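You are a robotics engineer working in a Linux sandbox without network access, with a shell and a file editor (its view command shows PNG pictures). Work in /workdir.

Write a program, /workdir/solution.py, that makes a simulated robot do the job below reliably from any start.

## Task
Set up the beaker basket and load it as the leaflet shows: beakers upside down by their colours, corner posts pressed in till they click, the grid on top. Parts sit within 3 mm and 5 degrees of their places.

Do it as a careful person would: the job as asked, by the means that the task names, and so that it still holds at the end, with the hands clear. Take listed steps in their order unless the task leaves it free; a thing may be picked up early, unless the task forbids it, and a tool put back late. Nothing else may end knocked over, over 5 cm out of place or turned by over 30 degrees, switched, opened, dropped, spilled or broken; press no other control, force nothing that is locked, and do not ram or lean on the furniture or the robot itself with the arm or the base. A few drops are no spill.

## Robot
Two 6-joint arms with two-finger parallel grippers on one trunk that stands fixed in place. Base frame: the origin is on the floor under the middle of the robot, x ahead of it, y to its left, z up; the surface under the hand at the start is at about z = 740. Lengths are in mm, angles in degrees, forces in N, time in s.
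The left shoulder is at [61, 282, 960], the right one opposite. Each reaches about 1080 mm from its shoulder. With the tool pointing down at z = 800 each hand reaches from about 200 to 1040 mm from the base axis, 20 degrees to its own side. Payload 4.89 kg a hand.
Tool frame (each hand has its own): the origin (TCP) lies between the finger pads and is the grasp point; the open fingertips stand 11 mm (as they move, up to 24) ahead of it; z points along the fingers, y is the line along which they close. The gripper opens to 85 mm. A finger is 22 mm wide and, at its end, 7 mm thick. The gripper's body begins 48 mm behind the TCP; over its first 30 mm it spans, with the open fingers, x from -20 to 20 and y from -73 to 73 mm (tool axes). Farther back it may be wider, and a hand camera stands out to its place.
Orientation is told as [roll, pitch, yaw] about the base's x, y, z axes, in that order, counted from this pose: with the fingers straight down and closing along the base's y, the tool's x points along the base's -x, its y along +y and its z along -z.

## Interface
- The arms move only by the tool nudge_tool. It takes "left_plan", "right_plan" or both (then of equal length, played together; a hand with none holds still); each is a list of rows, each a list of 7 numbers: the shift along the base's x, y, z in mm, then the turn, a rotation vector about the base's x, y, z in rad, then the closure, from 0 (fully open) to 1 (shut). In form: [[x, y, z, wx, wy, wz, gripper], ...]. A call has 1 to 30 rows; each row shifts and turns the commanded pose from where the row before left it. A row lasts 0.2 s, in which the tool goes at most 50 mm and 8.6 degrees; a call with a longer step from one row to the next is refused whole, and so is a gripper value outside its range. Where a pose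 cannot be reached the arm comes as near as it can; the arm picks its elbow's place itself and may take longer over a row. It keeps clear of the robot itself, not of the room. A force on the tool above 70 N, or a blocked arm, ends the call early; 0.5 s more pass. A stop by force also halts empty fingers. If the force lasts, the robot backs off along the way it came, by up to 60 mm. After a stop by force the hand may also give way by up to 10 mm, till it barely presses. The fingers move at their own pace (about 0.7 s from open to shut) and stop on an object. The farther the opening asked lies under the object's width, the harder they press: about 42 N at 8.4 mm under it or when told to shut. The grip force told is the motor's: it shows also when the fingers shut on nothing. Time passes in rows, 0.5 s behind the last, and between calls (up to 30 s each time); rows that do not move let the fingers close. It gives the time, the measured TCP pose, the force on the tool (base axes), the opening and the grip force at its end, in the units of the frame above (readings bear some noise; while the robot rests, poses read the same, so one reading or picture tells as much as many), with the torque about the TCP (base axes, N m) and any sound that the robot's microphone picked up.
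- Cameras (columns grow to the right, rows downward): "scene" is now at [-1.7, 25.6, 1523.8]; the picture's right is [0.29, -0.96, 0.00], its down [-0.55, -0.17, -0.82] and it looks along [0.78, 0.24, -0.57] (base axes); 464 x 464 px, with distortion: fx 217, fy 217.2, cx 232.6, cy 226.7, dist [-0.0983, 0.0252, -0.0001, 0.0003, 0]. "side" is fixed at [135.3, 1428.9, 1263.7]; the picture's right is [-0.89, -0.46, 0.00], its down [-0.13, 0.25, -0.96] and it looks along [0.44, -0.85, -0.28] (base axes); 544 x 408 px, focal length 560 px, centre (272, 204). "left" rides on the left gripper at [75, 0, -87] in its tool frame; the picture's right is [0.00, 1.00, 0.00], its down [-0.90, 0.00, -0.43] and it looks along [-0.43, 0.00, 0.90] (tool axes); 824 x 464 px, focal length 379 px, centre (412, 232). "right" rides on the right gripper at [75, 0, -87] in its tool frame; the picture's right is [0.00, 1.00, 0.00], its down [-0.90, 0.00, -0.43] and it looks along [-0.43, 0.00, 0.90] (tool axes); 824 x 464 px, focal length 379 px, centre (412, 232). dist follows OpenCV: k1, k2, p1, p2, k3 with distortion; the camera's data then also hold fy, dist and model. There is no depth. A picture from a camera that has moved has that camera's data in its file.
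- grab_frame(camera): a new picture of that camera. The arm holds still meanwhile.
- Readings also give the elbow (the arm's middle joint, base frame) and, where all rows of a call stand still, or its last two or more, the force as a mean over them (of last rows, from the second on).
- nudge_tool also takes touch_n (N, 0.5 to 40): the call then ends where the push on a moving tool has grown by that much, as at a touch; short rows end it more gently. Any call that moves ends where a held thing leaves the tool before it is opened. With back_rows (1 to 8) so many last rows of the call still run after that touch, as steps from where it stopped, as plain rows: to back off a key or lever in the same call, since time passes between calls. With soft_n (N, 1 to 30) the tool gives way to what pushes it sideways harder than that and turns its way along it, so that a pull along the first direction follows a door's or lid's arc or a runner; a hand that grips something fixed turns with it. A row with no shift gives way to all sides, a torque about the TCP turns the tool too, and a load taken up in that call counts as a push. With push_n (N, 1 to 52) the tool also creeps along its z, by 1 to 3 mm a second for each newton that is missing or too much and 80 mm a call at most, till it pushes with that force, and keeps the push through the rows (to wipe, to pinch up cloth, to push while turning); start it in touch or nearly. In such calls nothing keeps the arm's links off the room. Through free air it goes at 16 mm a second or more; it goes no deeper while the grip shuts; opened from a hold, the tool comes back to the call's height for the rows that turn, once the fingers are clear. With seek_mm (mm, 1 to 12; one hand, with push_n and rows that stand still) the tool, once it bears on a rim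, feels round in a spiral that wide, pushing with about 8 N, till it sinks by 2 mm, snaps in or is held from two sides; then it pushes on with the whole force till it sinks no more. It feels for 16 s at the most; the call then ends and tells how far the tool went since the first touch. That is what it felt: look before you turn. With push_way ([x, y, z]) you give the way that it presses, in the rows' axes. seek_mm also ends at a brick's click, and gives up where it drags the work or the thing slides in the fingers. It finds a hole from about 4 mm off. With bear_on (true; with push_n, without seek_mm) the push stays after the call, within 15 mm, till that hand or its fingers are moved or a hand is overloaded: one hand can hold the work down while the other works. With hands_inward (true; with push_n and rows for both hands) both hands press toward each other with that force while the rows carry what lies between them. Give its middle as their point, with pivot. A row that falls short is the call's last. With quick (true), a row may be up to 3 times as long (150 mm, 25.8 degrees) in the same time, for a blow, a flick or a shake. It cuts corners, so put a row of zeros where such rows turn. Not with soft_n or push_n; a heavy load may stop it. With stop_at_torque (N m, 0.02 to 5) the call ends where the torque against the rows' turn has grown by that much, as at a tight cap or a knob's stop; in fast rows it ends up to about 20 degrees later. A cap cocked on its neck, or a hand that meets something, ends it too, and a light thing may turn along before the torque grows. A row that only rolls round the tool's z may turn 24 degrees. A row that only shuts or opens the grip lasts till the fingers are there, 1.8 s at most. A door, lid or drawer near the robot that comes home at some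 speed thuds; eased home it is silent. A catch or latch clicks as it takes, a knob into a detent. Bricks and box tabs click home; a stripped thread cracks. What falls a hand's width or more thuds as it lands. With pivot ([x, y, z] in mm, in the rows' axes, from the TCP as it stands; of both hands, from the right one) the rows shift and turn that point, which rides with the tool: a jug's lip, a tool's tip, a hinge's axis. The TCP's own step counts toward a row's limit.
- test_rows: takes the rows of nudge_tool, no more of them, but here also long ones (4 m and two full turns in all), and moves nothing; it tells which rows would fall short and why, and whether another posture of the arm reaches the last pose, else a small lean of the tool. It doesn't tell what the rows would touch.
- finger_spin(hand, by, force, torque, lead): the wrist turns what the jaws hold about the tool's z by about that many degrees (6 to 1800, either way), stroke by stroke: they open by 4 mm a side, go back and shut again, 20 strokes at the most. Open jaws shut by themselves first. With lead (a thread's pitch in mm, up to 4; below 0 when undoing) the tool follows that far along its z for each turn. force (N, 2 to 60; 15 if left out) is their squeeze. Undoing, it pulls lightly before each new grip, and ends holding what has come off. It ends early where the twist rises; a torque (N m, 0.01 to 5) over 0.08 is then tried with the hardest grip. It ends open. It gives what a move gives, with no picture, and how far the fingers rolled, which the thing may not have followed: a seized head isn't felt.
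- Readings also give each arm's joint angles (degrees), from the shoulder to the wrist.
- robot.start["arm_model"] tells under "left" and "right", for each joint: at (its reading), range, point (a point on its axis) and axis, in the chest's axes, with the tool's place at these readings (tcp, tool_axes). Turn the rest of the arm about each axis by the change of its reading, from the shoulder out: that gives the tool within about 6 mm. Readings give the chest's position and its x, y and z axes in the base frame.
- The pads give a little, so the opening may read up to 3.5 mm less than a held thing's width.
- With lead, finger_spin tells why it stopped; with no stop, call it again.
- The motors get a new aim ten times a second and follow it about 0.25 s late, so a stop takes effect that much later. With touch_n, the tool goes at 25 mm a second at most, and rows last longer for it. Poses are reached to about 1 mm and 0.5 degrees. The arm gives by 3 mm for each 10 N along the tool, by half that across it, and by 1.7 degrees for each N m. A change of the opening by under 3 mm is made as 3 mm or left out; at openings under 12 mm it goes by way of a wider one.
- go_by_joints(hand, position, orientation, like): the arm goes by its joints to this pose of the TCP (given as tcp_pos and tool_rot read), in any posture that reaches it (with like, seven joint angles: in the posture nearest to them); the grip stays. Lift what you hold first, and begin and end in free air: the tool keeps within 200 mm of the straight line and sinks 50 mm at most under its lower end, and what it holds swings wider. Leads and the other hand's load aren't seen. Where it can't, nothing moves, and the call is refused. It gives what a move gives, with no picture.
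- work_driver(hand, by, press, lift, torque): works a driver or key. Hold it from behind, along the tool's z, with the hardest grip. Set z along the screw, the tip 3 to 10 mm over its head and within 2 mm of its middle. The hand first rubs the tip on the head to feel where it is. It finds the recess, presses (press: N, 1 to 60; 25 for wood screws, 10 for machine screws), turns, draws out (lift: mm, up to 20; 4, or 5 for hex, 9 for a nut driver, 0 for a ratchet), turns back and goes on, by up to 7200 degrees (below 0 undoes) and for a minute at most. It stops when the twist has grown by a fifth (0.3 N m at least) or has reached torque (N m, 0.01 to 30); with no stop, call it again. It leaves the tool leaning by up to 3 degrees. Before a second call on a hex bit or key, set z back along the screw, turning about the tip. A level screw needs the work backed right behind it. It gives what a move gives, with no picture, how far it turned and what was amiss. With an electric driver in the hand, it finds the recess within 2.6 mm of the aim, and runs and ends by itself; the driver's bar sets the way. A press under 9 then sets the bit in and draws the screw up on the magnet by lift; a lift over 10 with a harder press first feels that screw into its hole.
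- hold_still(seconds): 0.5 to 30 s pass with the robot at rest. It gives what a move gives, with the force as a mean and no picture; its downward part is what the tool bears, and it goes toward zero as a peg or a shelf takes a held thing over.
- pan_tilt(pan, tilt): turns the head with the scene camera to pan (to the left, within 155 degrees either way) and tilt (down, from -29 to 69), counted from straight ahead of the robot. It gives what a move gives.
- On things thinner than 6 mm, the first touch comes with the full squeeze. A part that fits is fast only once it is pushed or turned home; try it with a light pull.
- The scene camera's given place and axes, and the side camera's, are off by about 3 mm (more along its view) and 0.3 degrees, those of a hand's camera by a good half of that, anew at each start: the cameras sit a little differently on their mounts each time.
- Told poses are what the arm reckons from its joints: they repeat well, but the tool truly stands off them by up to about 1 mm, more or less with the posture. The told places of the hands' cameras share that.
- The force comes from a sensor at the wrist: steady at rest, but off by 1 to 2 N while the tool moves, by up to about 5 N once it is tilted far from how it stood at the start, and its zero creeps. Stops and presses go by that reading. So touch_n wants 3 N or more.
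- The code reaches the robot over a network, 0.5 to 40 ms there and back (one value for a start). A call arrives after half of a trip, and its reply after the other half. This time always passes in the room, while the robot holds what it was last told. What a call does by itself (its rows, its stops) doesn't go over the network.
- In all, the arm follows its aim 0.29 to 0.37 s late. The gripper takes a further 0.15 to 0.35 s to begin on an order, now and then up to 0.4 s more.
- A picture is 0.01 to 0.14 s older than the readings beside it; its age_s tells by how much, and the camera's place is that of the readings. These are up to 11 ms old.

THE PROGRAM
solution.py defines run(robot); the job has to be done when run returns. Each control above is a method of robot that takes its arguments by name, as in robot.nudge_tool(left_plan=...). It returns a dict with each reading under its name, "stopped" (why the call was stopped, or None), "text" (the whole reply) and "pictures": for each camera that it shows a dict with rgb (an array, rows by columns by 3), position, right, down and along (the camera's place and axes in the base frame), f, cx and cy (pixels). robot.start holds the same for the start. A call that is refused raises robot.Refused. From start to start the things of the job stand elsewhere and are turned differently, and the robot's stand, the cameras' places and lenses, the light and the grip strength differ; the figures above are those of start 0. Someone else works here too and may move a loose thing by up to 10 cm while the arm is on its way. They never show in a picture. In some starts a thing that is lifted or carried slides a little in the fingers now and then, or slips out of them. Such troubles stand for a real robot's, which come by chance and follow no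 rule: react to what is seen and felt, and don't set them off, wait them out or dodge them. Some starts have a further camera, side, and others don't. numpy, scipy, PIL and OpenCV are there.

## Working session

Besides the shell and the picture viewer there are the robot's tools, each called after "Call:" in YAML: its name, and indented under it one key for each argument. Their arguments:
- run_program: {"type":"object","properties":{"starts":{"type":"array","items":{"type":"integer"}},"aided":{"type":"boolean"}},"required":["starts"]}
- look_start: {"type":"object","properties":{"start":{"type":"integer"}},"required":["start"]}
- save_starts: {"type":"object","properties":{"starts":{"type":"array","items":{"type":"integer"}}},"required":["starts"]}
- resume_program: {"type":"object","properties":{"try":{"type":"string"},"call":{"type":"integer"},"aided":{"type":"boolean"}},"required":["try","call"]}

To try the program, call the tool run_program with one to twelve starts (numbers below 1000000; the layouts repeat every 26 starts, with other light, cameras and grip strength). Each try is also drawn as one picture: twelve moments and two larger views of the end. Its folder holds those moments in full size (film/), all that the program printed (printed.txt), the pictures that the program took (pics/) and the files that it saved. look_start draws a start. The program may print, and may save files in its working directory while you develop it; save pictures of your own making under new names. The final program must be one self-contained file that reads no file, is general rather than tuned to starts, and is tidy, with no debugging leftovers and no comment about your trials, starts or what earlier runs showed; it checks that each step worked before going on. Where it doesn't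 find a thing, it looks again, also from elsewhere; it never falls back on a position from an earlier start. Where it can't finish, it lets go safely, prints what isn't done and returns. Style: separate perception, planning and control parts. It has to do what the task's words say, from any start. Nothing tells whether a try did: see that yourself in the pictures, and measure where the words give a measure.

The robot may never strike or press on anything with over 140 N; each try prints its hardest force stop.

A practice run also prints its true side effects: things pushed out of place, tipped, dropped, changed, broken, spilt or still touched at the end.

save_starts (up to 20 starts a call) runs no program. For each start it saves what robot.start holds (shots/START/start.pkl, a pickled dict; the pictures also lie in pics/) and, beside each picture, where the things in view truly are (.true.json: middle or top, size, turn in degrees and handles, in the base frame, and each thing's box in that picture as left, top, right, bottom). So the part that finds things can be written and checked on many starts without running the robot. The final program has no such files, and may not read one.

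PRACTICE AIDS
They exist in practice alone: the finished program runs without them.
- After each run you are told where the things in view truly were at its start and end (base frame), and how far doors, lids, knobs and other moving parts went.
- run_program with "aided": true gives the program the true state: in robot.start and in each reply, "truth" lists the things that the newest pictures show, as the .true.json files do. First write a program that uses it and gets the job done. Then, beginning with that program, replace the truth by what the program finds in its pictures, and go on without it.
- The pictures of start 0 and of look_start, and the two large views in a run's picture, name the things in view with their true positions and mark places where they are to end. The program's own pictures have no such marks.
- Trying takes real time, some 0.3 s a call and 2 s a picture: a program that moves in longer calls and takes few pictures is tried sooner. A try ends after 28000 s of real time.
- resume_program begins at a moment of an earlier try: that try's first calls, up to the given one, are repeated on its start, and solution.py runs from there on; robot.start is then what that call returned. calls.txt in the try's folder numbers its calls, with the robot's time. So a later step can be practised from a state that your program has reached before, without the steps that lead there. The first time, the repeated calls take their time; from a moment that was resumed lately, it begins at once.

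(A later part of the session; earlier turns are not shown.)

```bash
cd /workdir && ls && ls dev dev/src && cat dev/build.sh && wc -l dev/src/* && cat dev/src/00_head* dev/src/10_parts*
```

```text
dev
pics
runs
shots
solution.py
start0
dev:
base0.py
build.sh
collect.py
colstat.py
ed.py
list.py
list.txt
map.py
mont.py
off.py
rep.py
slides.py
src
src_v14
t_det.py
t_det2.py
t_fall.py
t_hold.py
t_mc.py
t_plan.py
t_post.py
t_seat.py
t_stock.py
tail.py
util.py
v_at.py
v_hold.py
v_spot.py

dev/src:
00_head.py
10_parts.py
20_arm.py
30_perception.py
33_world.py
35_find.py
40_planning.py
50_control.py
60_job.py
#!/bin/bash
# build.sh [dev [extra python line]]
cd /workdir; cat dev/src/*.py > solution.py; [ "$1" = dev ] && { cat dev/tail.py; echo; echo "$2"; } >> solution.py; python3 -c "import solution" ; rm -rf __pycache__
   101 dev/src/00_head.py
   240 dev/src/10_parts.py
   116 dev/src/20_arm.py
   376 dev/src/30_perception.py
   125 dev/src/33_world.py
   241 dev/src/35_find.py
   460 dev/src/40_planning.py
   113 dev/src/50_control.py
   493 dev/src/60_job.py
  2265 total
"""Sets up and loads the beaker basket: dividers, beakers, corner posts, hold-down grid.

Lengths are in mm. A pose is a 4 x 4 matrix in the robot's base frame; a "hold" is the pose
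of a part in the frame of the tool that grips it.
"""
import copy
import itertools
from collections import Counter
from dataclasses import dataclass, replace
from functools import lru_cache

import cv2
import numpy as np
from scipy.optimize import least_squares
from scipy.spatial.transform import Rotation

# ======================================================================================
# Geometry
# ======================================================================================

X, Y, Z = np.eye(3)


def unit(v):
    return np.asarray(v, float) / (np.linalg.norm(v) + 1e-12)


def turn(axis, degrees):
    """Rotation matrix about a unit axis."""
    x, y, z = axis
    k = np.array([[0, -z, y], [z, 0, -x], [-y, x, 0]])
    angle = np.radians(degrees)
    return np.eye(3) + np.sin(angle) * k + (1 - np.cos(angle)) * k @ k


def pose_of(position=(0, 0, 0), rotation=np.eye(3)):
    pose = np.eye(4)
    pose[:3, :3], pose[:3, 3] = rotation, position
    return pose


def inverse(pose):
    return pose_of(-pose[:3, :3].T @ pose[:3, 3], pose[:3, :3].T)


def apply(pose, points):
    return np.asarray(points, float) @ pose[:3, :3].T + pose[:3, 3]


def shifted(pose, shift):
    return pose_of(pose[:3, 3] + shift, pose[:3, :3])


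def displaced(pose, step):
    """The pose after a step: a shift and a rotation vector, both in base axes."""
    return pose_of(pose[:3, 3] + step[:3], Rotation.from_rotvec(step[3:6]).as_matrix() @ pose[:3, :3])


def step_between(first, second):
    spin = Rotation.from_matrix(second[:3, :3] @ first[:3, :3].T).as_rotvec()
    return np.concatenate([second[:3, 3] - first[:3, 3], spin])


def distance(first, second):
    return float(np.linalg.norm(second[:3, 3] - first[:3, 3]))


def turn_between(first, second):
    return float(np.degrees(np.linalg.norm(step_between(first, second)[3:])))


def angle_between(u, v):
    return float(np.degrees(np.arccos(np.clip(unit(u) @ unit(v), -1, 1))))


def swing(u, v):
    """The shortest rotation that takes the direction u to v."""
    return turn(unit(np.cross(u, v)), angle_between(u, v))


def heading(v):
    return float(np.degrees(np.arctan2(v[1], v[0])))


def wrap(degrees):
    return (degrees + 180.0) % 360.0 - 180.0


def ramp(value, zero, one):
    return np.clip((value - zero) / (one - zero), 0, 1)


def lattice(xs, ys, zs):
    return np.array(list(itertools.product(xs, ys, zs)), float)


def circle(radius, z, count=36, centre=(0, 0)):
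    a = np.linspace(0, 2 * np.pi, count, endpoint=False)
    return np.stack([centre[0] + radius * np.cos(a), centre[1] + radius * np.sin(a), np.full(count, z)], 1)


# ======================================================================================
# The parts' shapes
# ======================================================================================

TABLE_Z = 740.0
BOARD_HEIGHT = 8.0
RIM, FLOOR = 64.0, 8.0                              # heights in the basket
SOCKETS = [(x, y) for x in (-123.0, 123.0) for y in (-85.0, 85.0)]
CELLS = [(x, y) for x in (-76.0, 0.0, 76.0) for y in (-38.0, 38.0)]
CROSS_SLOTS = (-38.0, 38.0)
DIVIDER_HEIGHT = 56.0
BEAKER_HEIGHT = 85.0
POST_END, POST_FOOT, POST_SHOULDER = 34.0, -18.0, 17.0    # along the post, from its middle
LEAFLET_SLOPE = 62.0


def box(xs, ys, zs):
    """A solid given by its extents."""
    return "box", np.array([xs[0], ys[0], zs[0]], float), np.array([xs[1], ys[1], zs[1]], float)


def cone(zs, radii, centre=(0, 0)):
    """An upright solid of revolution given by the heights and radii of its two ends."""
    return "cone", np.array([*centre, zs[0], radii[0]], float), np.array([*centre, zs[1], radii[1]], float)


def solid_corners(solid):
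    form, low, high = solid
    if form == "box":
        return lattice(*zip(low, high))
    return np.vstack([circle(end[3], end[2], centre=end[:2]) for end in (low, high)])


def solid_distance(solid, points):
    form, low, high = solid
    if form == "box":
        beyond = np.maximum(low - points, points - high)
    else:
        radius = np.interp(points[:, 2], (low[2], high[2]), (low[3], high[3]))
        beyond = np.stack([np.hypot(*(points[:, :2] - low[:2]).T) - radius,
                           np.maximum(low[2] - points[:, 2], points[:, 2] - high[2])], 1)
    return np.linalg.norm(np.maximum(beyond, 0), axis=1) + np.minimum(beyond.max(1), 0)


def solid_entry(solid, origin, rays):
    """How far along each ray it enters the solid (a cone counts as a cylinder); infinity where it misses."""
    form, low, high = solid
    bounds = np.stack([low[:3] - origin, high[:3] - origin])[:, None] / (rays + 1e-9)
    near, far = bounds.min(0), bounds.max(0)
    if form == "cone":
        offset, flat = origin[:2] - low[:2], np.sum(rays[:, :2] ** 2, 1) + 1e-12
        closest = -rays[:, :2] @ offset / flat
        half = np.sqrt(np.maximum(closest ** 2 - (offset @ offset - max(low[3], high[3]) ** 2) / flat, 0))
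        near[:, :2], far[:, :2] = (closest - half)[:, None], (closest + half)[:, None]
    near, far = near.max(1), far.min(1)
    return np.where((near < far) & (far > 0), near, np.inf)


def rod(start, end, radius):
    """Corners of a round bar."""
    ring = circle(radius, 0, 12) @ swing(Z, np.subtract(end, start)).T
    return np.vstack([ring + start, ring + end])


def border(half_x, half_y, z, spacing=20.0):
    """Points along a rectangle."""
    xs = np.linspace(-half_x, half_x, int(2 * half_x / spacing) + 1)
    ys = np.linspace(-half_y, half_y, int(2 * half_y / spacing) + 1)[1:-1]
    return np.vstack([lattice(xs, (-half_y, half_y), (z,)), lattice((-half_x, half_x), ys, (z,))])


@dataclass(eq=False)
class Kind:
    """What is known beforehand about one sort of thing, in its own frame."""
    name: str
    form: str
    colour: str
    solids: list                 # what it occupies
    filled: np.ndarray           # points that show its colour ...
    empty: np.ndarray            # ... and points nearby that do not
    rests: list                  # ways to rest on a level top: (rotation, height of the origin, yaws)
    middle: tuple = (0, 0, 0)
    pieces: list = None          # convex pieces that make up its outline
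    edges: tuple = None          # sharp edges of its top face: points and outward normals

    def __post_init__(self):
        self.pieces = self.pieces or [solid_corners(solid) for solid in self.solids]
        self.radius = float(np.linalg.norm(np.vstack(self.pieces) - self.middle, axis=1).max())
        self.round = self.form in ("beaker", "post")
        self.pattern = np.vstack([self.filled, self.empty])
        self.weights = np.float32([1 / len(self.filled)] * len(self.filled) + [-0.8 / len(self.empty)] * len(self.empty))
        squares = np.mean((self.pattern - self.middle) ** 2, axis=0)
        self.levers = np.sqrt(squares.sum() - squares)     # how far the pattern lies from each of its axes


def make_basket():
    solids = [box((-117, 117), (-79, 79), (0, FLOOR)),
              box((-117, 117), (74, 79), (0, RIM)), box((-117, 117), (-79, -74), (0, RIM)),
              box((112, 117), (-79, 79), (0, RIM)), box((-117, -112), (-79, 79), (0, RIM))]
    tubes = [cone((0, RIM), (12, 12), socket) for socket in SOCKETS]
    pieces = [solid_corners(solid) for solid in tubes + [box((-117, 117), (-79, 79), (0, RIM))]]
    points, normals = [], []
    for sign, (inset, facing) in itertools.product((-1, 1), ((0, 1), (5, -1))):
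        for line, normal in ((lattice(np.linspace(-105, 105, 43), (sign * (79 - inset),), (RIM,)), Y),
                             (lattice((sign * (117 - inset),), np.linspace(-67, 67, 28), (RIM,)), X)):
            points.append(line)
            normals.append(np.tile(normal * sign * facing, (len(line), 1)))
    for socket in SOCKETS:
        outward = circle(1, 0, 36)
        free = outward[outward[:, :2] @ np.sign(socket) > -0.9]
        points += [free * 12 + (*socket, RIM), outward * 7 + (*socket, RIM)]
        normals += [free, -outward]
    filled = [border(114, 76, z) for z in (10, RIM - 4)]
    filled += [circle(7, z, 5, socket) for socket in SOCKETS for z in (10, RIM - 4)]
    empty = np.vstack([border(125, 87, z) for z in (10, RIM - 4)])
    empty = empty[(np.abs(empty[:, 0]) < 100) | (np.abs(empty[:, 1]) < 62)]
    return Kind("basket", "basket", "grey", solids + tubes, np.vstack(filled), empty,
                [(np.eye(3), 0.0, range(0, 180, 4))], (0, 0, RIM - 15), pieces,
                (np.vstack(points), np.vstack(normals)))


def make_divider(name, colour, length):
    half = length / 2
    along = np.linspace(5 - half, half - 5, 14)
    filled = lattice(along, (0,), (7, 38, 45, 52))
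    empty = np.vstack([lattice(along, (0,), (-5, 62)), lattice(along, (-7, 7), (54,)),
                       lattice((-half - 9, -half - 4, half + 4, half + 9), (0,), (7, 22, 38, 52))])
    rests = [(np.eye(3), 0.0, range(0, 180, 3)), (turn(X, 90), 2.0, range(0, 360, 6))]
    return Kind(name, "divider", colour, [box((-half, half), (-2, 2), (0, DIVIDER_HEIGHT))], filled, empty,
                rests, (0, 0, DIVIDER_HEIGHT / 2))


def make_beaker(colour):
    solids = [cone((0, 57.5), (29, 24.7)), cone((57.5, BEAKER_HEIGHT - 0.5), (23.2, 21.2))]
    filled = np.vstack([circle(r, z, 10) for r, z in ((24, 6), (22, 30), (19, 55), (17, 79), (8, 79))])
    empty = np.vstack([circle(r, z, 12) for r, z in ((36, 6), (32, 55), (28, 79), (16, 95))])
    rests = [(np.eye(3), 0.0, (0,)), (turn(Y, 94.3), 29.0, range(0, 360, 20)),
             (turn(Y, 180), BEAKER_HEIGHT, (0,))]
    return Kind(colour + " beaker", "beaker", colour, solids, filled, empty, rests, (0, 0, BEAKER_HEIGHT / 2))


def make_post():
    solids = [cone((-POST_END, -32.5), (3.4, 4.75)), cone((-32.5, POST_FOOT), (4.75, 4.75)),
              cone((POST_FOOT, POST_SHOULDER), (9, 9)),
              cone((POST_SHOULDER, 30), (3.75, 3.75)), cone((30, POST_END), (3.75, 1.3))]
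    filled = np.vstack([circle(5, z, 4) for z in (-13, -4, 4, 13)]
                       + [lattice((0,), (0,), (-30, -26, -22, 22, 26, 30))])
    empty = np.vstack([circle(r, z, 8) for r, z in ((14, -10), (14, 10), (10, -28), (10, 28), (2, -41), (2, 41))])
    rests = [(turn(Y, 90), 9.0, range(0, 180, 12)), (np.eye(3), POST_END + 3, (0,))]
    return Kind("corner post", "post", "black", solids, filled, empty, rests)


def make_grid():
    across, along = (-89.5, -63.5, -13, 13, 63.5, 89.5), (-38.0, 0.0, 38.0)
    handle = box((-24, 24), (-6, 6), (5, 27))
    pieces = [rod((-112, y, 2.5), (112, y, 2.5), 2.5) for y in (-85, 85)]
    pieces += [rod((x, -74, 2.5), (x, 74, 2.5), 2.5) for x in (-123, 123)]
    pieces += [rod((x, -83, 2.5), (x, 83, 2.5), 1.9) for x in across]
    pieces += [rod((-121, y, 2.5), (121, y, 2.5), 1.9) for y in along]
    pieces += [solid_corners(solid) for solid in [handle] + [cone((0, 5), (10.5, 10.5), s) for s in SOCKETS]]
    gaps_x, gaps_y = (-106, -76.5, -38, 38, 76.5, 106), (-62, -19, 19, 62)
    filled = np.vstack([lattice(across + (-123, 123), gaps_y, (3,)), lattice(gaps_x, along + (-85, 85), (3,))]
                       + [circle(8, 3, 4, socket) for socket in SOCKETS])
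    empty = np.vstack([lattice(gaps_x, gaps_y, (3,)), border(140, 102, 3, 30)])
    return Kind("hold-down grid", "grid", "green", [box((-133, 133), (-95, 95), (0, 5)), handle], filled, empty,
                [(np.eye(3), 10.0, range(0, 180, 3))], (0, 0, 10), pieces)


def make_board(name, fittings):
    plate = box((-140, 140), (-165, 165), (0, BOARD_HEIGHT))
    return Kind(name, "board", "teal", [plate] + fittings, border(132, 157, BOARD_HEIGHT),
                border(150, 175, BOARD_HEIGHT), [(np.eye(3), 0.0, range(0, 180, 3))], (0, 0, BOARD_HEIGHT),
                [solid_corners(plate)])


def divider_clips(half_span, y):
    return [box((x - 6, x + 6), (y - 9, y + 9), (BOARD_HEIGHT, 24)) for x in (-half_span, half_span)]


def make_leaflet():
    """Its frame lies in the sheet: x to the reader's right, y up the sheet."""
    drawings = [(-151, 190), (-50, 195), (150, 195), (-151, 48), (-50, 55), (50, 70), (150, 66)]
    filled = np.vstack([lattice((u - 26, u - 9, u + 9, u + 26), (v - 11, v + 9), (0,)) for u, v in drawings]
                       + [lattice((-194, -93, 7, 107), (257,), (0,)), lattice((-194, -93), (124,), (0,))])
    empty = np.vstack([lattice(np.linspace(-190, 190, 16), (150, 234), (0,)),
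                       lattice(np.linspace(10, 190, 10), (20, 114), (0,))])
    return Kind("leaflet", "leaflet", "ink", [box((-212, 212), (-2, 299), (-150, 3))], filled, empty,
                [(turn(X, LEAFLET_SLOPE), 0.0, range(-135, -44, 3))], (0, 140, 0))


BASKET, POST, GRID, LEAFLET = make_basket(), make_post(), make_grid(), make_leaflet()
LONG_DIVIDER = make_divider("long divider", "yellow", 222.0)
SHORT_DIVIDER = make_divider("short divider", "white", 146.0)
BEAKERS = {colour: make_beaker(colour) for colour in ("red", "blue")}
POST_HOLDERS = [(x, -68.0) for x in (-105.0, -35.0, 35.0, 105.0)]
BARE_BOARD = make_board("board", [])
BEAKER_BOARD = make_board("beaker board", divider_clips(58, -135)
                          + [cone((BOARD_HEIGHT, 25), (10, 10), holder) for holder in POST_HOLDERS])
GRID_BOARD = make_board("grid board", divider_clips(58, -135) + divider_clips(81, -75)
                        + [box((x - 5, x + 5), (-25, 157), (BOARD_HEIGHT, 17)) for x in (-102, 102)])
PLAN_VIEW_MIDDLE, PLAN_VIEW_SCALE = np.array([150.7, 66.0, 0.0]), 0.336     # the leaflet's view from above


@dataclass(eq=False)
class Thing:
    kind: Kind
    pose: np.ndarray
    quality: float = 0.0
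    placed: bool = False

    @property
    def middle(self):
        return apply(self.pose, self.kind.middle)

    def distance_to(self, points):
        local = apply(inverse(self.pose), points)
        return np.min([solid_distance(solid, local) for solid in self.kind.solids], axis=0)


@lru_cache(maxsize=None)
def part_balls(kind):
    """Points spread over a part's edges, as balls without size."""
    groups = []
    for form, low, high in kind.solids:
        if form == "box":
            groups.append(lattice(*(np.linspace(a, b, 2 + int((b - a) / 14)) for a, b in zip(low, high))))
        else:
            groups += [circle(end[3], end[2], 12) for end in np.linspace(low, high, 3)]
    points = np.vstack(groups)
    return np.c_[points, np.zeros(len(points))]


def mismatch(kind, first, second):
    """How far apart two poses of a part are: mm at its middle, and degrees."""
    apart = float(np.linalg.norm(apply(first, kind.middle) - apply(second, kind.middle)))
    if kind.round:
        return apart, angle_between(first[:3, 2], second[:3, 2])
    return apart, min(turn_between(first, second @ pose_of(rotation=turn(Z, yaw))) for yaw in (0, 180))
```

```bash
cd /workdir && cat dev/src/60_job*
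```

```text
# ======================================================================================
# The job
# ======================================================================================

PART_COUNTS = {LONG_DIVIDER: 1, GRID: 1, BEAKERS["red"]: 4, BEAKERS["blue"]: 2, SHORT_DIVIDER: 2, POST: 4}
SURVEYS = {"right": [(620, -380, 0), (620, -120, 0), (800, -50, 18), (800, -300, 18)],
           "left": [(620, 560, 0), (620, 290, 0), (620, 20, 0), (790, 130, 22), (790, 480, 22)]}
CALIBRATION_VIEWS = {"left": [(-105, 10, 260), (-50, 0, 280), (0, 25, 300), (0, 0, 230), (50, 0, 280), (105, 10, 260)],
                     "right": [(-40, 10, 300), (0, 25, 420), (40, 10, 300)]}
ALL_ROUND_VIEWS = [(-70, 5, 320), (0, 20, 340), (0, -10, 340), (70, 5, 320)]
SURVEY_YAWS = (0, 35, -35)
PRE_GRASP = 42.0
ENGAGED = {"divider": RIM - FLOOR, "beaker": RIM - FLOOR, "post": 16.0, "grid": 17.0}    # how deep parts go in
PRESS_FORCES = (20, 35, 50, 52)
DRAG_FORCE = 5.0
MAX_TROUBLES, MAX_MOVES = 8, 90


@dataclass(eq=False)
class Load:
    """A part in a hand; the thing's pose still tells where it was taken from."""
    side: str
    thing: Thing
    grasp: Grasp


class Job:
    def __init__(self, robot):
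        readings = dict(robot.start)
        self.hands = {side: Hand(robot, side, readings) for side in SIDES}
        self.world = World()
        self.planner = Planner(self.world)
        self.steps = []              # the leaflet's steps, each a list of seats
        self.load = None
        self.busy_at = None          # where a part was last handled
        self.survey_yaws = itertools.cycle(SURVEY_YAWS)
        self.moves = 0

    # ---- Getting about and looking ----

    def load_balls(self, side):
        if self.load is None or self.load.side != side:
            return None
        return carried(part_balls(self.load.thing.kind), self.load.grasp.hold)

    def occupied_by(self, side):
        """Balls that cover an arm and what it carries."""
        hand, load = self.hands[side], self.load_balls(side)
        return hand.balls() if load is None else np.vstack([hand.balls(), carried(load, hand.tool)])

    def travel(self, side, goal, opening=None):
        hand, load = self.hands[side], self.load_balls(side)
        widest = max(hand.width, opening or 0)
        path = self.planner.route(side, hand.aim, goal, widest, load, self.occupied_by(OTHER[side]))
        if path is None:
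            raise Trouble(f"no clear way for the {side} hand")
        if opening is not None:
            hand.opening = opening
        hand.follow(path, 42.0 if load is None else 30.0)

    def park(self, side):
        if distance(self.hands[side].aim, PARKED[side]) > 10:
            self.travel(side, PARKED[side])

    def go(self, side, goal, opening=None):
        self.park(OTHER[side])
        self.travel(side, goal, opening)

    def look(self, side):
        return self.hands[side].look(self.hands[OTHER[side]])

    def look_at(self, side, target, angles, ignore=()):
        """Views of a point, one for each (yaw, lean, distance) from which it can be seen."""
        views = []
        for angle in angles:
            tool = self.planner.vantage(side, target, sightings(*angle), ignore)
            if tool is not None:
                self.go(side, tool, FULL_OPENING)
                views.append(self.look(side))
        return views

    def overview(self):
        """Each hand's views of the whole work area, from other angles each time."""
        views, yaw = {side: [] for side in SURVEYS}, next(self.survey_yaws)
        for side, stations in SURVEYS.items():
            for x, y, lean in stations:
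                tool = pose_of((x, y, 1040 - lean), tool_rotation(yaw, lean))
                if solve_joints(side, tool) is not None:
                    self.go(side, tool, FULL_OPENING)
                    views[side].append(self.look(side))
        return views

    # ---- Keeping track of things ----

    def take_stock(self, first):
        """Finds the basket, reads the leaflet, calibrates the cameras and finds the parts."""
        world = self.world
        world.things = []
        views = self.overview()
        for side in SIDES:
            balance_colours(self.hands[side].camera, views[side])
        everything = views["left"] + views["right"]
        world.table = find_table(everything)
        world.things = detect(world, BASKET, views["left"] if first else everything, WORK_AREA, 1)
        if not world.things:
            raise Trouble("the basket was not found")
        colours = self.study_leaflet()
        self.calibrate_cameras()
        world.things += detect(world, BARE_BOARD, everything, WORK_AREA, 2)
        self.refresh(everything, WORK_AREA)
        identify_boards(world)
        self.steps = [[Seat(LONG_DIVIDER, pose_of((0, 0, FLOOR)))],
                      [Seat(SHORT_DIVIDER, pose_of((x, 0, FLOOR), turn(Z, 90))) for x in CROSS_SLOTS],
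                      [Seat(BEAKERS[colour], pose_of((*cell, FLOOR))) for cell, colour in zip(CELLS, colours)],
                      [Seat(POST, pose_of((*socket, RIM - POST_FOOT))) for socket in SOCKETS],
                      [Seat(GRID, pose_of((0, 0, RIM - POST_FOOT + POST_SHOULDER)))]]

    def study_leaflet(self):
        """Finds the leaflet and returns the colour that it gives to each cell."""
        for aside, angle in ((0, (0, 35, 420)), (150, (20, 35, 460)), (-150, (-10, 35, 460))):
            views = self.look_at("left", self.world.basket.middle + (230, aside, 70), [angle])
            leaflet = find_leaflet(views) if views else None
            colours = leaflet and read_leaflet(leaflet, views[0])
            if colours:
                self.world.things.append(leaflet)
                return colours
        raise Trouble("the leaflet could not be read")

    def calibrate_cameras(self):
        basket = self.world.basket
        for side in SIDES:
            views = self.look_at(side, apply(basket.pose, (0, 0, RIM)), CALIBRATION_VIEWS[side], [basket])
            pose = calibrate(self.hands[side].camera, views, basket.pose, basket_known=side != SIDES[0])
            if pose is None:
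                raise Trouble("the views of the basket do not agree")
            basket.pose = levelled(pose)

    def refresh(self, views, area):
        """Brings the loose parts within an area up to date with new views."""
        world = self.world
        for thing in world.loose(PART_COUNTS):
            if is_within(area, thing.middle) and sum(in_sight(world, thing, view) > 0.6 for view in views) >= 2:
                seen = examine(world, thing.kind, thing.pose, views, [thing])
                thing.pose, thing.quality = seen.pose, seen.quality
                if seen.quality < SURE:
                    world.things.remove(thing)
                    anew = detect(world, thing.kind, views, area_around(thing.middle, 60), 1, fallen=True)
                    best = max([thing] + anew, key=quality_of)
                    thing.pose, thing.quality = best.pose, best.quality
                    (world.things if best.quality >= PLAUSIBLE else world.doubted).append(thing)
        for kind in PART_COUNTS:
            if self.lacking(kind):
                world.things += detect(world, kind, views, area, self.lacking(kind), fallen=area != WORK_AREA)

    def lacking(self, kind):
        return PART_COUNTS[kind] - len(self.world.of_kind(kind))

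    def look_around(self, point):
        point = np.array([*point[:2], TABLE_Z + 20])
        views = self.look_at(nearer_side(point), point, ALL_ROUND_VIEWS, self.world.things)
        self.refresh(views, area_around(point, 170))

    def searches(self, kinds):
        """Looks for parts of these kinds in ever more ways, pausing before the first look and after each."""
        yield
        for thing in self.world.loose(kinds):
            if self.locate(nearer_side(thing.middle), thing) and thing.quality < BEYOND_DOUBT:
                self.world.doubt(thing)
            yield
        places = sorted(self.world.boards, key=lambda board: board.kind is GRID_BOARD) + [self.world.basket]
        for place in [None] + places + [None]:
            if not any(self.lacking(kind) for kind in kinds):
                return
            if place is None:
                self.refresh(sum(self.overview().values(), []), WORK_AREA)
            else:
                self.look_around(place.middle)
            yield

    def locate(self, side, thing):
        """Looks closely at a thing and its neighbours; tells whether it is surely there."""
        reach = 190 + 0.7 * thing.kind.radius
        for angles in ([(-50, 5, reach), (50, 5, reach)], [(75, 0, reach + 70), (0, 20, reach + 70), (-75, 0, reach + 70)]):
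            middle, thing.quality = thing.middle, 0.0
            self.refresh(self.look_at(side, middle, angles, [thing]), area_around(middle, 130))
            if thing not in self.world.things:
                return False
            if thing.quality >= SURE:
                return True
        return thing.quality >= PLAUSIBLE

    def track_basket(self, views):
        """Updates the basket's pose; tells whether the views show it."""
        world, basket = self.world, self.world.basket
        seen = examine(world, BASKET, basket.pose, views, [basket])
        if seen.quality < SURE:
            seen = max([seen] + detect(World(), BASKET, views, area_around(basket.middle, 130), 1), key=quality_of)
        if seen.quality >= PLAUSIBLE:
            world.move_basket(seen.pose)
        basket.quality = seen.quality
        return seen.quality >= PLAUSIBLE

    def inspect(self, seats):
        """Looks at the basket from several sides and reopens those of the seats whose parts do not sit right."""
        world = self.world
        views = self.look_at("left", world.basket.middle, [(-70, 0, 300), (0, 10, 300), (70, 0, 300)], world.things)
        if not self.track_basket(views):
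            raise Trouble("the basket cannot be made out")
        for seat in seats:
            seen = seat.part and not seat.clicked and misplaced(world, seat.part, views)
            if seen:
                world.things.remove(seat.part)
                world.things += [seen] * (seen.quality >= PLAUSIBLE)
                seat.part = None

    # ---- Moving parts ----

    def reach_for(self, side, thing, grasp, stance):
        """Grips a thing; tells whether it was still there when the hand arrived."""
        hand, above = self.hands[side], backed_off(stance.tool, PRE_GRASP)
        clear = shifted(above, Z * (stance.lift - PRE_GRASP))
        self.busy_at = thing.middle
        self.go(side, clear, stance.opening)
        hand.follow([above])
        if not is_still_there(self.world, thing, self.look(side)):
            hand.follow([clear])
            return False
        touched = hand.feel(backed_off(stance.tool, -2.3 * grasp.bearing), 6, 4)
        if touched and hand.tool[2, 3] > stance.tool[2, 3] + 3:
            raise Trouble(f"the fingers met something on their way to the {thing.kind.name}")
        if touched and grasp.bearing:
            hand.follow([backed_off(hand.tool, fingertip(grasp.width) - fingertip(stance.opening))])
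        hand.set_opening(grasp.width - grasp.squeeze)
        return True

    def lift(self, height):
        hand = self.hands[self.load.side]
        top = shifted(hand.aim, Z * height)
        hand.follow([shifted(hand.aim, Z * 20)], 10)
        hand.follow([top], 30)

    def watch(self):
        """Views of the carried part from its own hand and, from the side, from the other hand."""
        load = self.load
        hand, other = self.hands[load.side], OTHER[load.side]
        target = apply(hand.tool @ load.grasp.hold, load.thing.kind.middle) - Z * 25
        occupied = self.occupied_by(load.side)
        swept = np.vstack([occupied - (0, 0, drop, 0) for drop in (0, 50, 100)])
        tool = self.planner.vantage(other, target, sightings_along(other, target, hand.tool[:3, 1]), other_arm=swept)
        views = []
        if tool is not None:
            self.travel(other, tool, FULL_OPENING)
            views.append(self.look(other))
        return [self.look(load.side)] + views

    def line_up(self, move):
        """Measures the basket and how the part sits in the fingers; returns the stance that puts it in its place."""
        hand, load = self.hands[move.side], self.load
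        views = self.watch()
        if not load.grasp.fits(hand.width):
            raise Trouble(f"the {load.thing.kind.name} slipped out of the fingers")
        if move.seat:
            if not self.track_basket(views):
                raise Trouble("the basket is not where it was")
            views[1:] = [registered(view, self.world.basket.pose) for view in views[1:]]
        for view in views[1:]:
            load.grasp = replace(load.grasp, hold=measure_hold(load.thing.kind, hand.tool, load.grasp.hold, view))
        goal = self.world.basket.pose @ move.seat.pose if move.seat else move.place.tool @ move.grasp.hold
        stance = self.planner.stance(move.side, load.thing.kind, goal, load.grasp, (), move.place.lift, hand.tool)
        if stance is None:
            raise Trouble(f"there is no room for the hand with the {load.thing.kind.name}")
        return stance

    def lower(self, stance, engaged):
        """Brings the carried part down from above the stance; tells whether it went all the way."""
        hand, above = self.hands[self.load.side], shifted(stance.tool, Z * stance.lift)
        if distance(hand.aim, above) > 15 or turn_between(hand.aim, above) > 15:
            self.go(hand.side, above)
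        hand.follow([above, shifted(stance.tool, Z * (engaged + 7))], 25)
        hand.feel(shifted(stance.tool, -Z * 2.5), 5, 2.4)
        return hand.tool[2, 3] - stance.tool[2, 3] < 7.5

    def release(self, stance):
        hand, load = self.hands[self.load.side], self.load
        load.thing.pose = stance.tool @ load.grasp.hold
        self.world.things.append(load.thing)
        self.load = None
        hand.set_opening(stance.opening)
        hand.follow([shifted(hand.aim, Z * stance.lift)], 25)

    def hand_over(self, move):
        """Passes the carried part to the other hand, in the air."""
        kind, onward = move.thing.kind, move.onward
        giver, taker = self.hands[move.side], self.hands[onward.side]
        self.go(giver.side, move.place.tool)
        self.travel(taker.side, withdrawn(onward.pick.tool, WITHDRAWAL), FULL_OPENING)
        planned = move.place.tool @ move.grasp.hold
        seen = examine_held(kind, giver.tool, self.load.grasp.hold, [self.look(side) for side in SIDES])
        if not move.grasp.fits(giver.width):
            raise Trouble(f"the {kind.name} slipped out of the fingers")
        tool = seen.pose @ inverse(planned) @ onward.pick.tool
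        taker.opening = onward.pick.opening
        taker.follow([withdrawn(tool, 35)], 20)
        if not taker.feel(tool, 4, 3):
            taker.set_opening(onward.grasp.width - onward.grasp.squeeze)
        taken = onward.grasp.fits(taker.width)
        if taken:
            self.load = Load(taker.side, move.thing, onward.grasp)
        leaving, opening = (giver, move.place.opening) if taken else (taker, onward.pick.opening)
        leaving.set_opening(opening)
        leaving.follow([withdrawn(leaving.aim, WITHDRAWAL)], 20)
        if not taken:
            raise Trouble(f"the {kind.name} could not be passed from hand to hand")

    def put(self, move):
        hand, thing = self.hands[move.side], move.thing
        self.go(move.side, shifted(move.place.tool, Z * move.place.lift))
        hand.sounds.clear()
        for aside in (0.0, 0.0, 1.3, -1.3):
            stance = self.line_up(move)
            if distance(hand.aim, shifted(stance.tool, Z * stance.lift)) > 15:
                self.go(move.side, shifted(stance.tool, Z * stance.lift))
                stance = self.line_up(move)
            stance.tool = shifted(stance.tool, np.cross(stance.tool[:3, 1], Z) * aside)
            if self.lower(stance, ENGAGED[thing.kind.form] if move.seat else 0.0):
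                self.release(stance)
                return
            hand.follow([shifted(stance.tool, Z * stance.lift)], 15)
        raise Trouble(f"the {thing.kind.name} does not go into its place")

    def press_home(self, seat):
        """Takes a post that stands in its socket by the tip and presses on its shoulder until it clicks."""
        post = seat.part
        stances = self.planner.stances(POST, post.pose, [post], itertools.product(SIDES, PRESS_GRASPS))
        if not stances:
            raise Trouble("a corner post cannot be reached from above")
        (side, grasp), stance = min(stances.items(), key=lambda item: item[0][1].cost + item[1].cost)
        hand = self.hands[side]
        hand.sounds.clear()
        if not self.reach_for(side, post, grasp, stance):
            raise Trouble("a corner post does not stand where its socket was")
        if not grasp.fits(hand.width):
            seat.part, post.placed, post.pose = None, False, end_for_end(post.pose)
            raise Trouble("a corner post does not stand with its thin end up")
        for force in PRESS_FORCES:
            if not hand.heard_click():
                hand.press(force)
        seat.clicked = hand.heard_click()
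        hand.let_go(stance.opening)
        hand.follow([shifted(stance.tool, Z * stance.lift)], 25)
        if not seat.clicked:
            raise Trouble("a corner post did not click")

    def drag(self, move):
        hand, above = self.hands[move.side], shifted(move.touch.tool, Z * 20)
        self.busy_at = move.thing.middle + move.shift
        self.go(move.side, shifted(move.touch.tool, Z * move.touch.lift), 0.0)
        hand.follow([above], 25)
        if hand.feel(shifted(above, -Z * 26), 4, 2):
            hand.send([shifted(hand.tool, -Z * DRAG_FORCE * ARM_GIVE)] * 3)
            hand.feel(shifted(hand.aim, move.shift), 20, 4)
        hand.follow([shifted(hand.tool, Z * move.touch.lift)], 15)
        self.look_around(self.busy_at)

    def take(self, move):
        """Grips a thing and lifts it; tells whether it was still there."""
        hand, thing = self.hands[move.side], move.thing
        if not self.reach_for(move.side, thing, move.grasp, move.pick):
            return False
        if not move.grasp.fits(hand.width):
            self.world.doubt(thing)
            raise Trouble(f"the {thing.kind.name} is not between the fingers")
        self.world.things.remove(thing)
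        deeper = apply(inverse(move.pick.tool), hand.tool[:3, 3])[2] if move.grasp.bearing else 0.0
        self.load = Load(move.side, thing, replace(move.grasp, hold=shifted(move.grasp.hold, -Z * deeper)))
        self.lift(move.pick.lift)
        return True

    def transfer(self, move):
        if not self.take(move):
            return
        while move.onward:
            self.hand_over(move)
            move = move.onward
        self.put(move)
        part, seat = move.thing, move.seat
        if seat:
            part.pose, part.placed = self.world.basket.pose @ seat.pose, True
            seat.part, seat.clicked = part, part.kind is POST and self.hands[move.side].heard_click()
            views = [self.look(side) for side in SIDES]
            if not self.track_basket(views) or misplaced(self.world, part, views):
                self.inspect([seat])

    def fill_one(self, seats):
        """Moves one part to one of the empty seats, or a stage nearer to it."""
        kinds = {seat.kind for seat in seats}
        moves = (self.planner.next_move(self.world.loose(kinds), seats) for _ in self.searches(kinds))
        move = next(filter(None, moves), None)
        if move is None:
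            raise Trouble(f"no {seats[0].kind.form} was found that can be taken")
        if self.locate(move.side, move.thing):
            move = self.planner.next_move([move.thing], [seat for seat in seats if seat.kind is move.thing.kind])
            if isinstance(move, Drag):
                self.drag(move)
            elif move is not None:
                self.transfer(move)

    def free_hands(self):
        """Puts back what is still carried, lets go and raises both hands clear of everything."""
        if self.load is not None:
            hand = self.hands[self.load.side]
            self.busy_at = hand.tool[:3, 3]
            if self.load.grasp.fits(hand.width):
                self.put_back()
            self.load = None
        for hand in self.hands.values():
            if hand.opening < max(hand.width - 2, 12):
                hand.let_go(min(hand.width + 14, FULL_OPENING))
            short = self.planner.travel_height(()) + 30 - hand.aim[2, 3]
            if short > 0:
                hand.follow([shifted(hand.aim, Z * short)], 15)

    def put_back(self):
        load = self.load
        stances = self.planner.stances(load.thing.kind, load.thing.pose, (), [(load.side, load.grasp)])
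        hand = self.hands[load.side]
        try:
            for stance in stances.values():
                hand.follow([shifted(hand.aim, Z * max(1.0, stance.tool[2, 3] + stance.lift - hand.aim[2, 3]))], 15)
                self.lower(stance, 20.0)
                self.release(stance)
        finally:
            if self.load is not None:
                self.load = None
                if load.grasp.fits(hand.width):
                    hand.feel(shifted(hand.aim, Z * (TABLE_Z + 25 - hand.aim[2, 3])), 5, 4)
                hand.set_opening(load.grasp.opening)

    # ---- The whole of it ----

    def open_step(self):
        return next((seats for seats in self.steps if not all(seat.done for seat in seats)), None)

    def seats_in_sight(self):
        """The seats that can be checked: beakers hide the dividers, and the grid hides everything."""
        seats = sum(self.steps, [])
        for form in ("beaker", "grid"):
            if any(seat.part for seat in seats if seat.kind.form == form):
                seats = list(itertools.dropwhile(lambda seat: seat.kind.form != form, seats))
        return seats

    def work(self, first):
        self.free_hands()
        if self.steps:
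            self.inspect(self.seats_in_sight())
            if self.busy_at is not None:
                self.look_around(self.busy_at)
        else:
            self.take_stock(first)
        while (seats := self.open_step()) and self.moves < MAX_MOVES:
            self.moves += 1
            unpressed = [seat for seat in seats if seat.part and not seat.done]
            if unpressed:
                self.press_home(unpressed[0])
            else:
                self.fill_one([seat for seat in seats if seat.part is None])
            if all(seat.done for seat in seats):
                self.inspect(self.seats_in_sight())

    def carry_out(self):
        troubles = Counter()         # by the number of seats that were done when they came
        while max(troubles.values(), default=0) < MAX_TROUBLES:
            try:
                self.work(first=not troubles)
                break
            except Trouble as trouble:
                print(f"Trouble: {trouble}.")
                troubles[sum(seat.done for seats in self.steps for seat in seats)] += 1
        try:
            self.free_hands()
            for side in sorted(SIDES, key=lambda side: -self.hands[side].aim[2, 3]):
                self.park(side)
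        except Trouble as trouble:
            print(f"The hands could not be drawn back: {trouble}.")
        undone = [seat.kind.name for seats in self.steps for seat in seats if not seat.done]
        if undone or not self.steps:
            print("Not done: " + (", ".join(undone) or "no part is in the basket") + ".")
        else:
            print("The basket is set up and loaded.")


def run(robot):
    Job(robot).carry_out()
```

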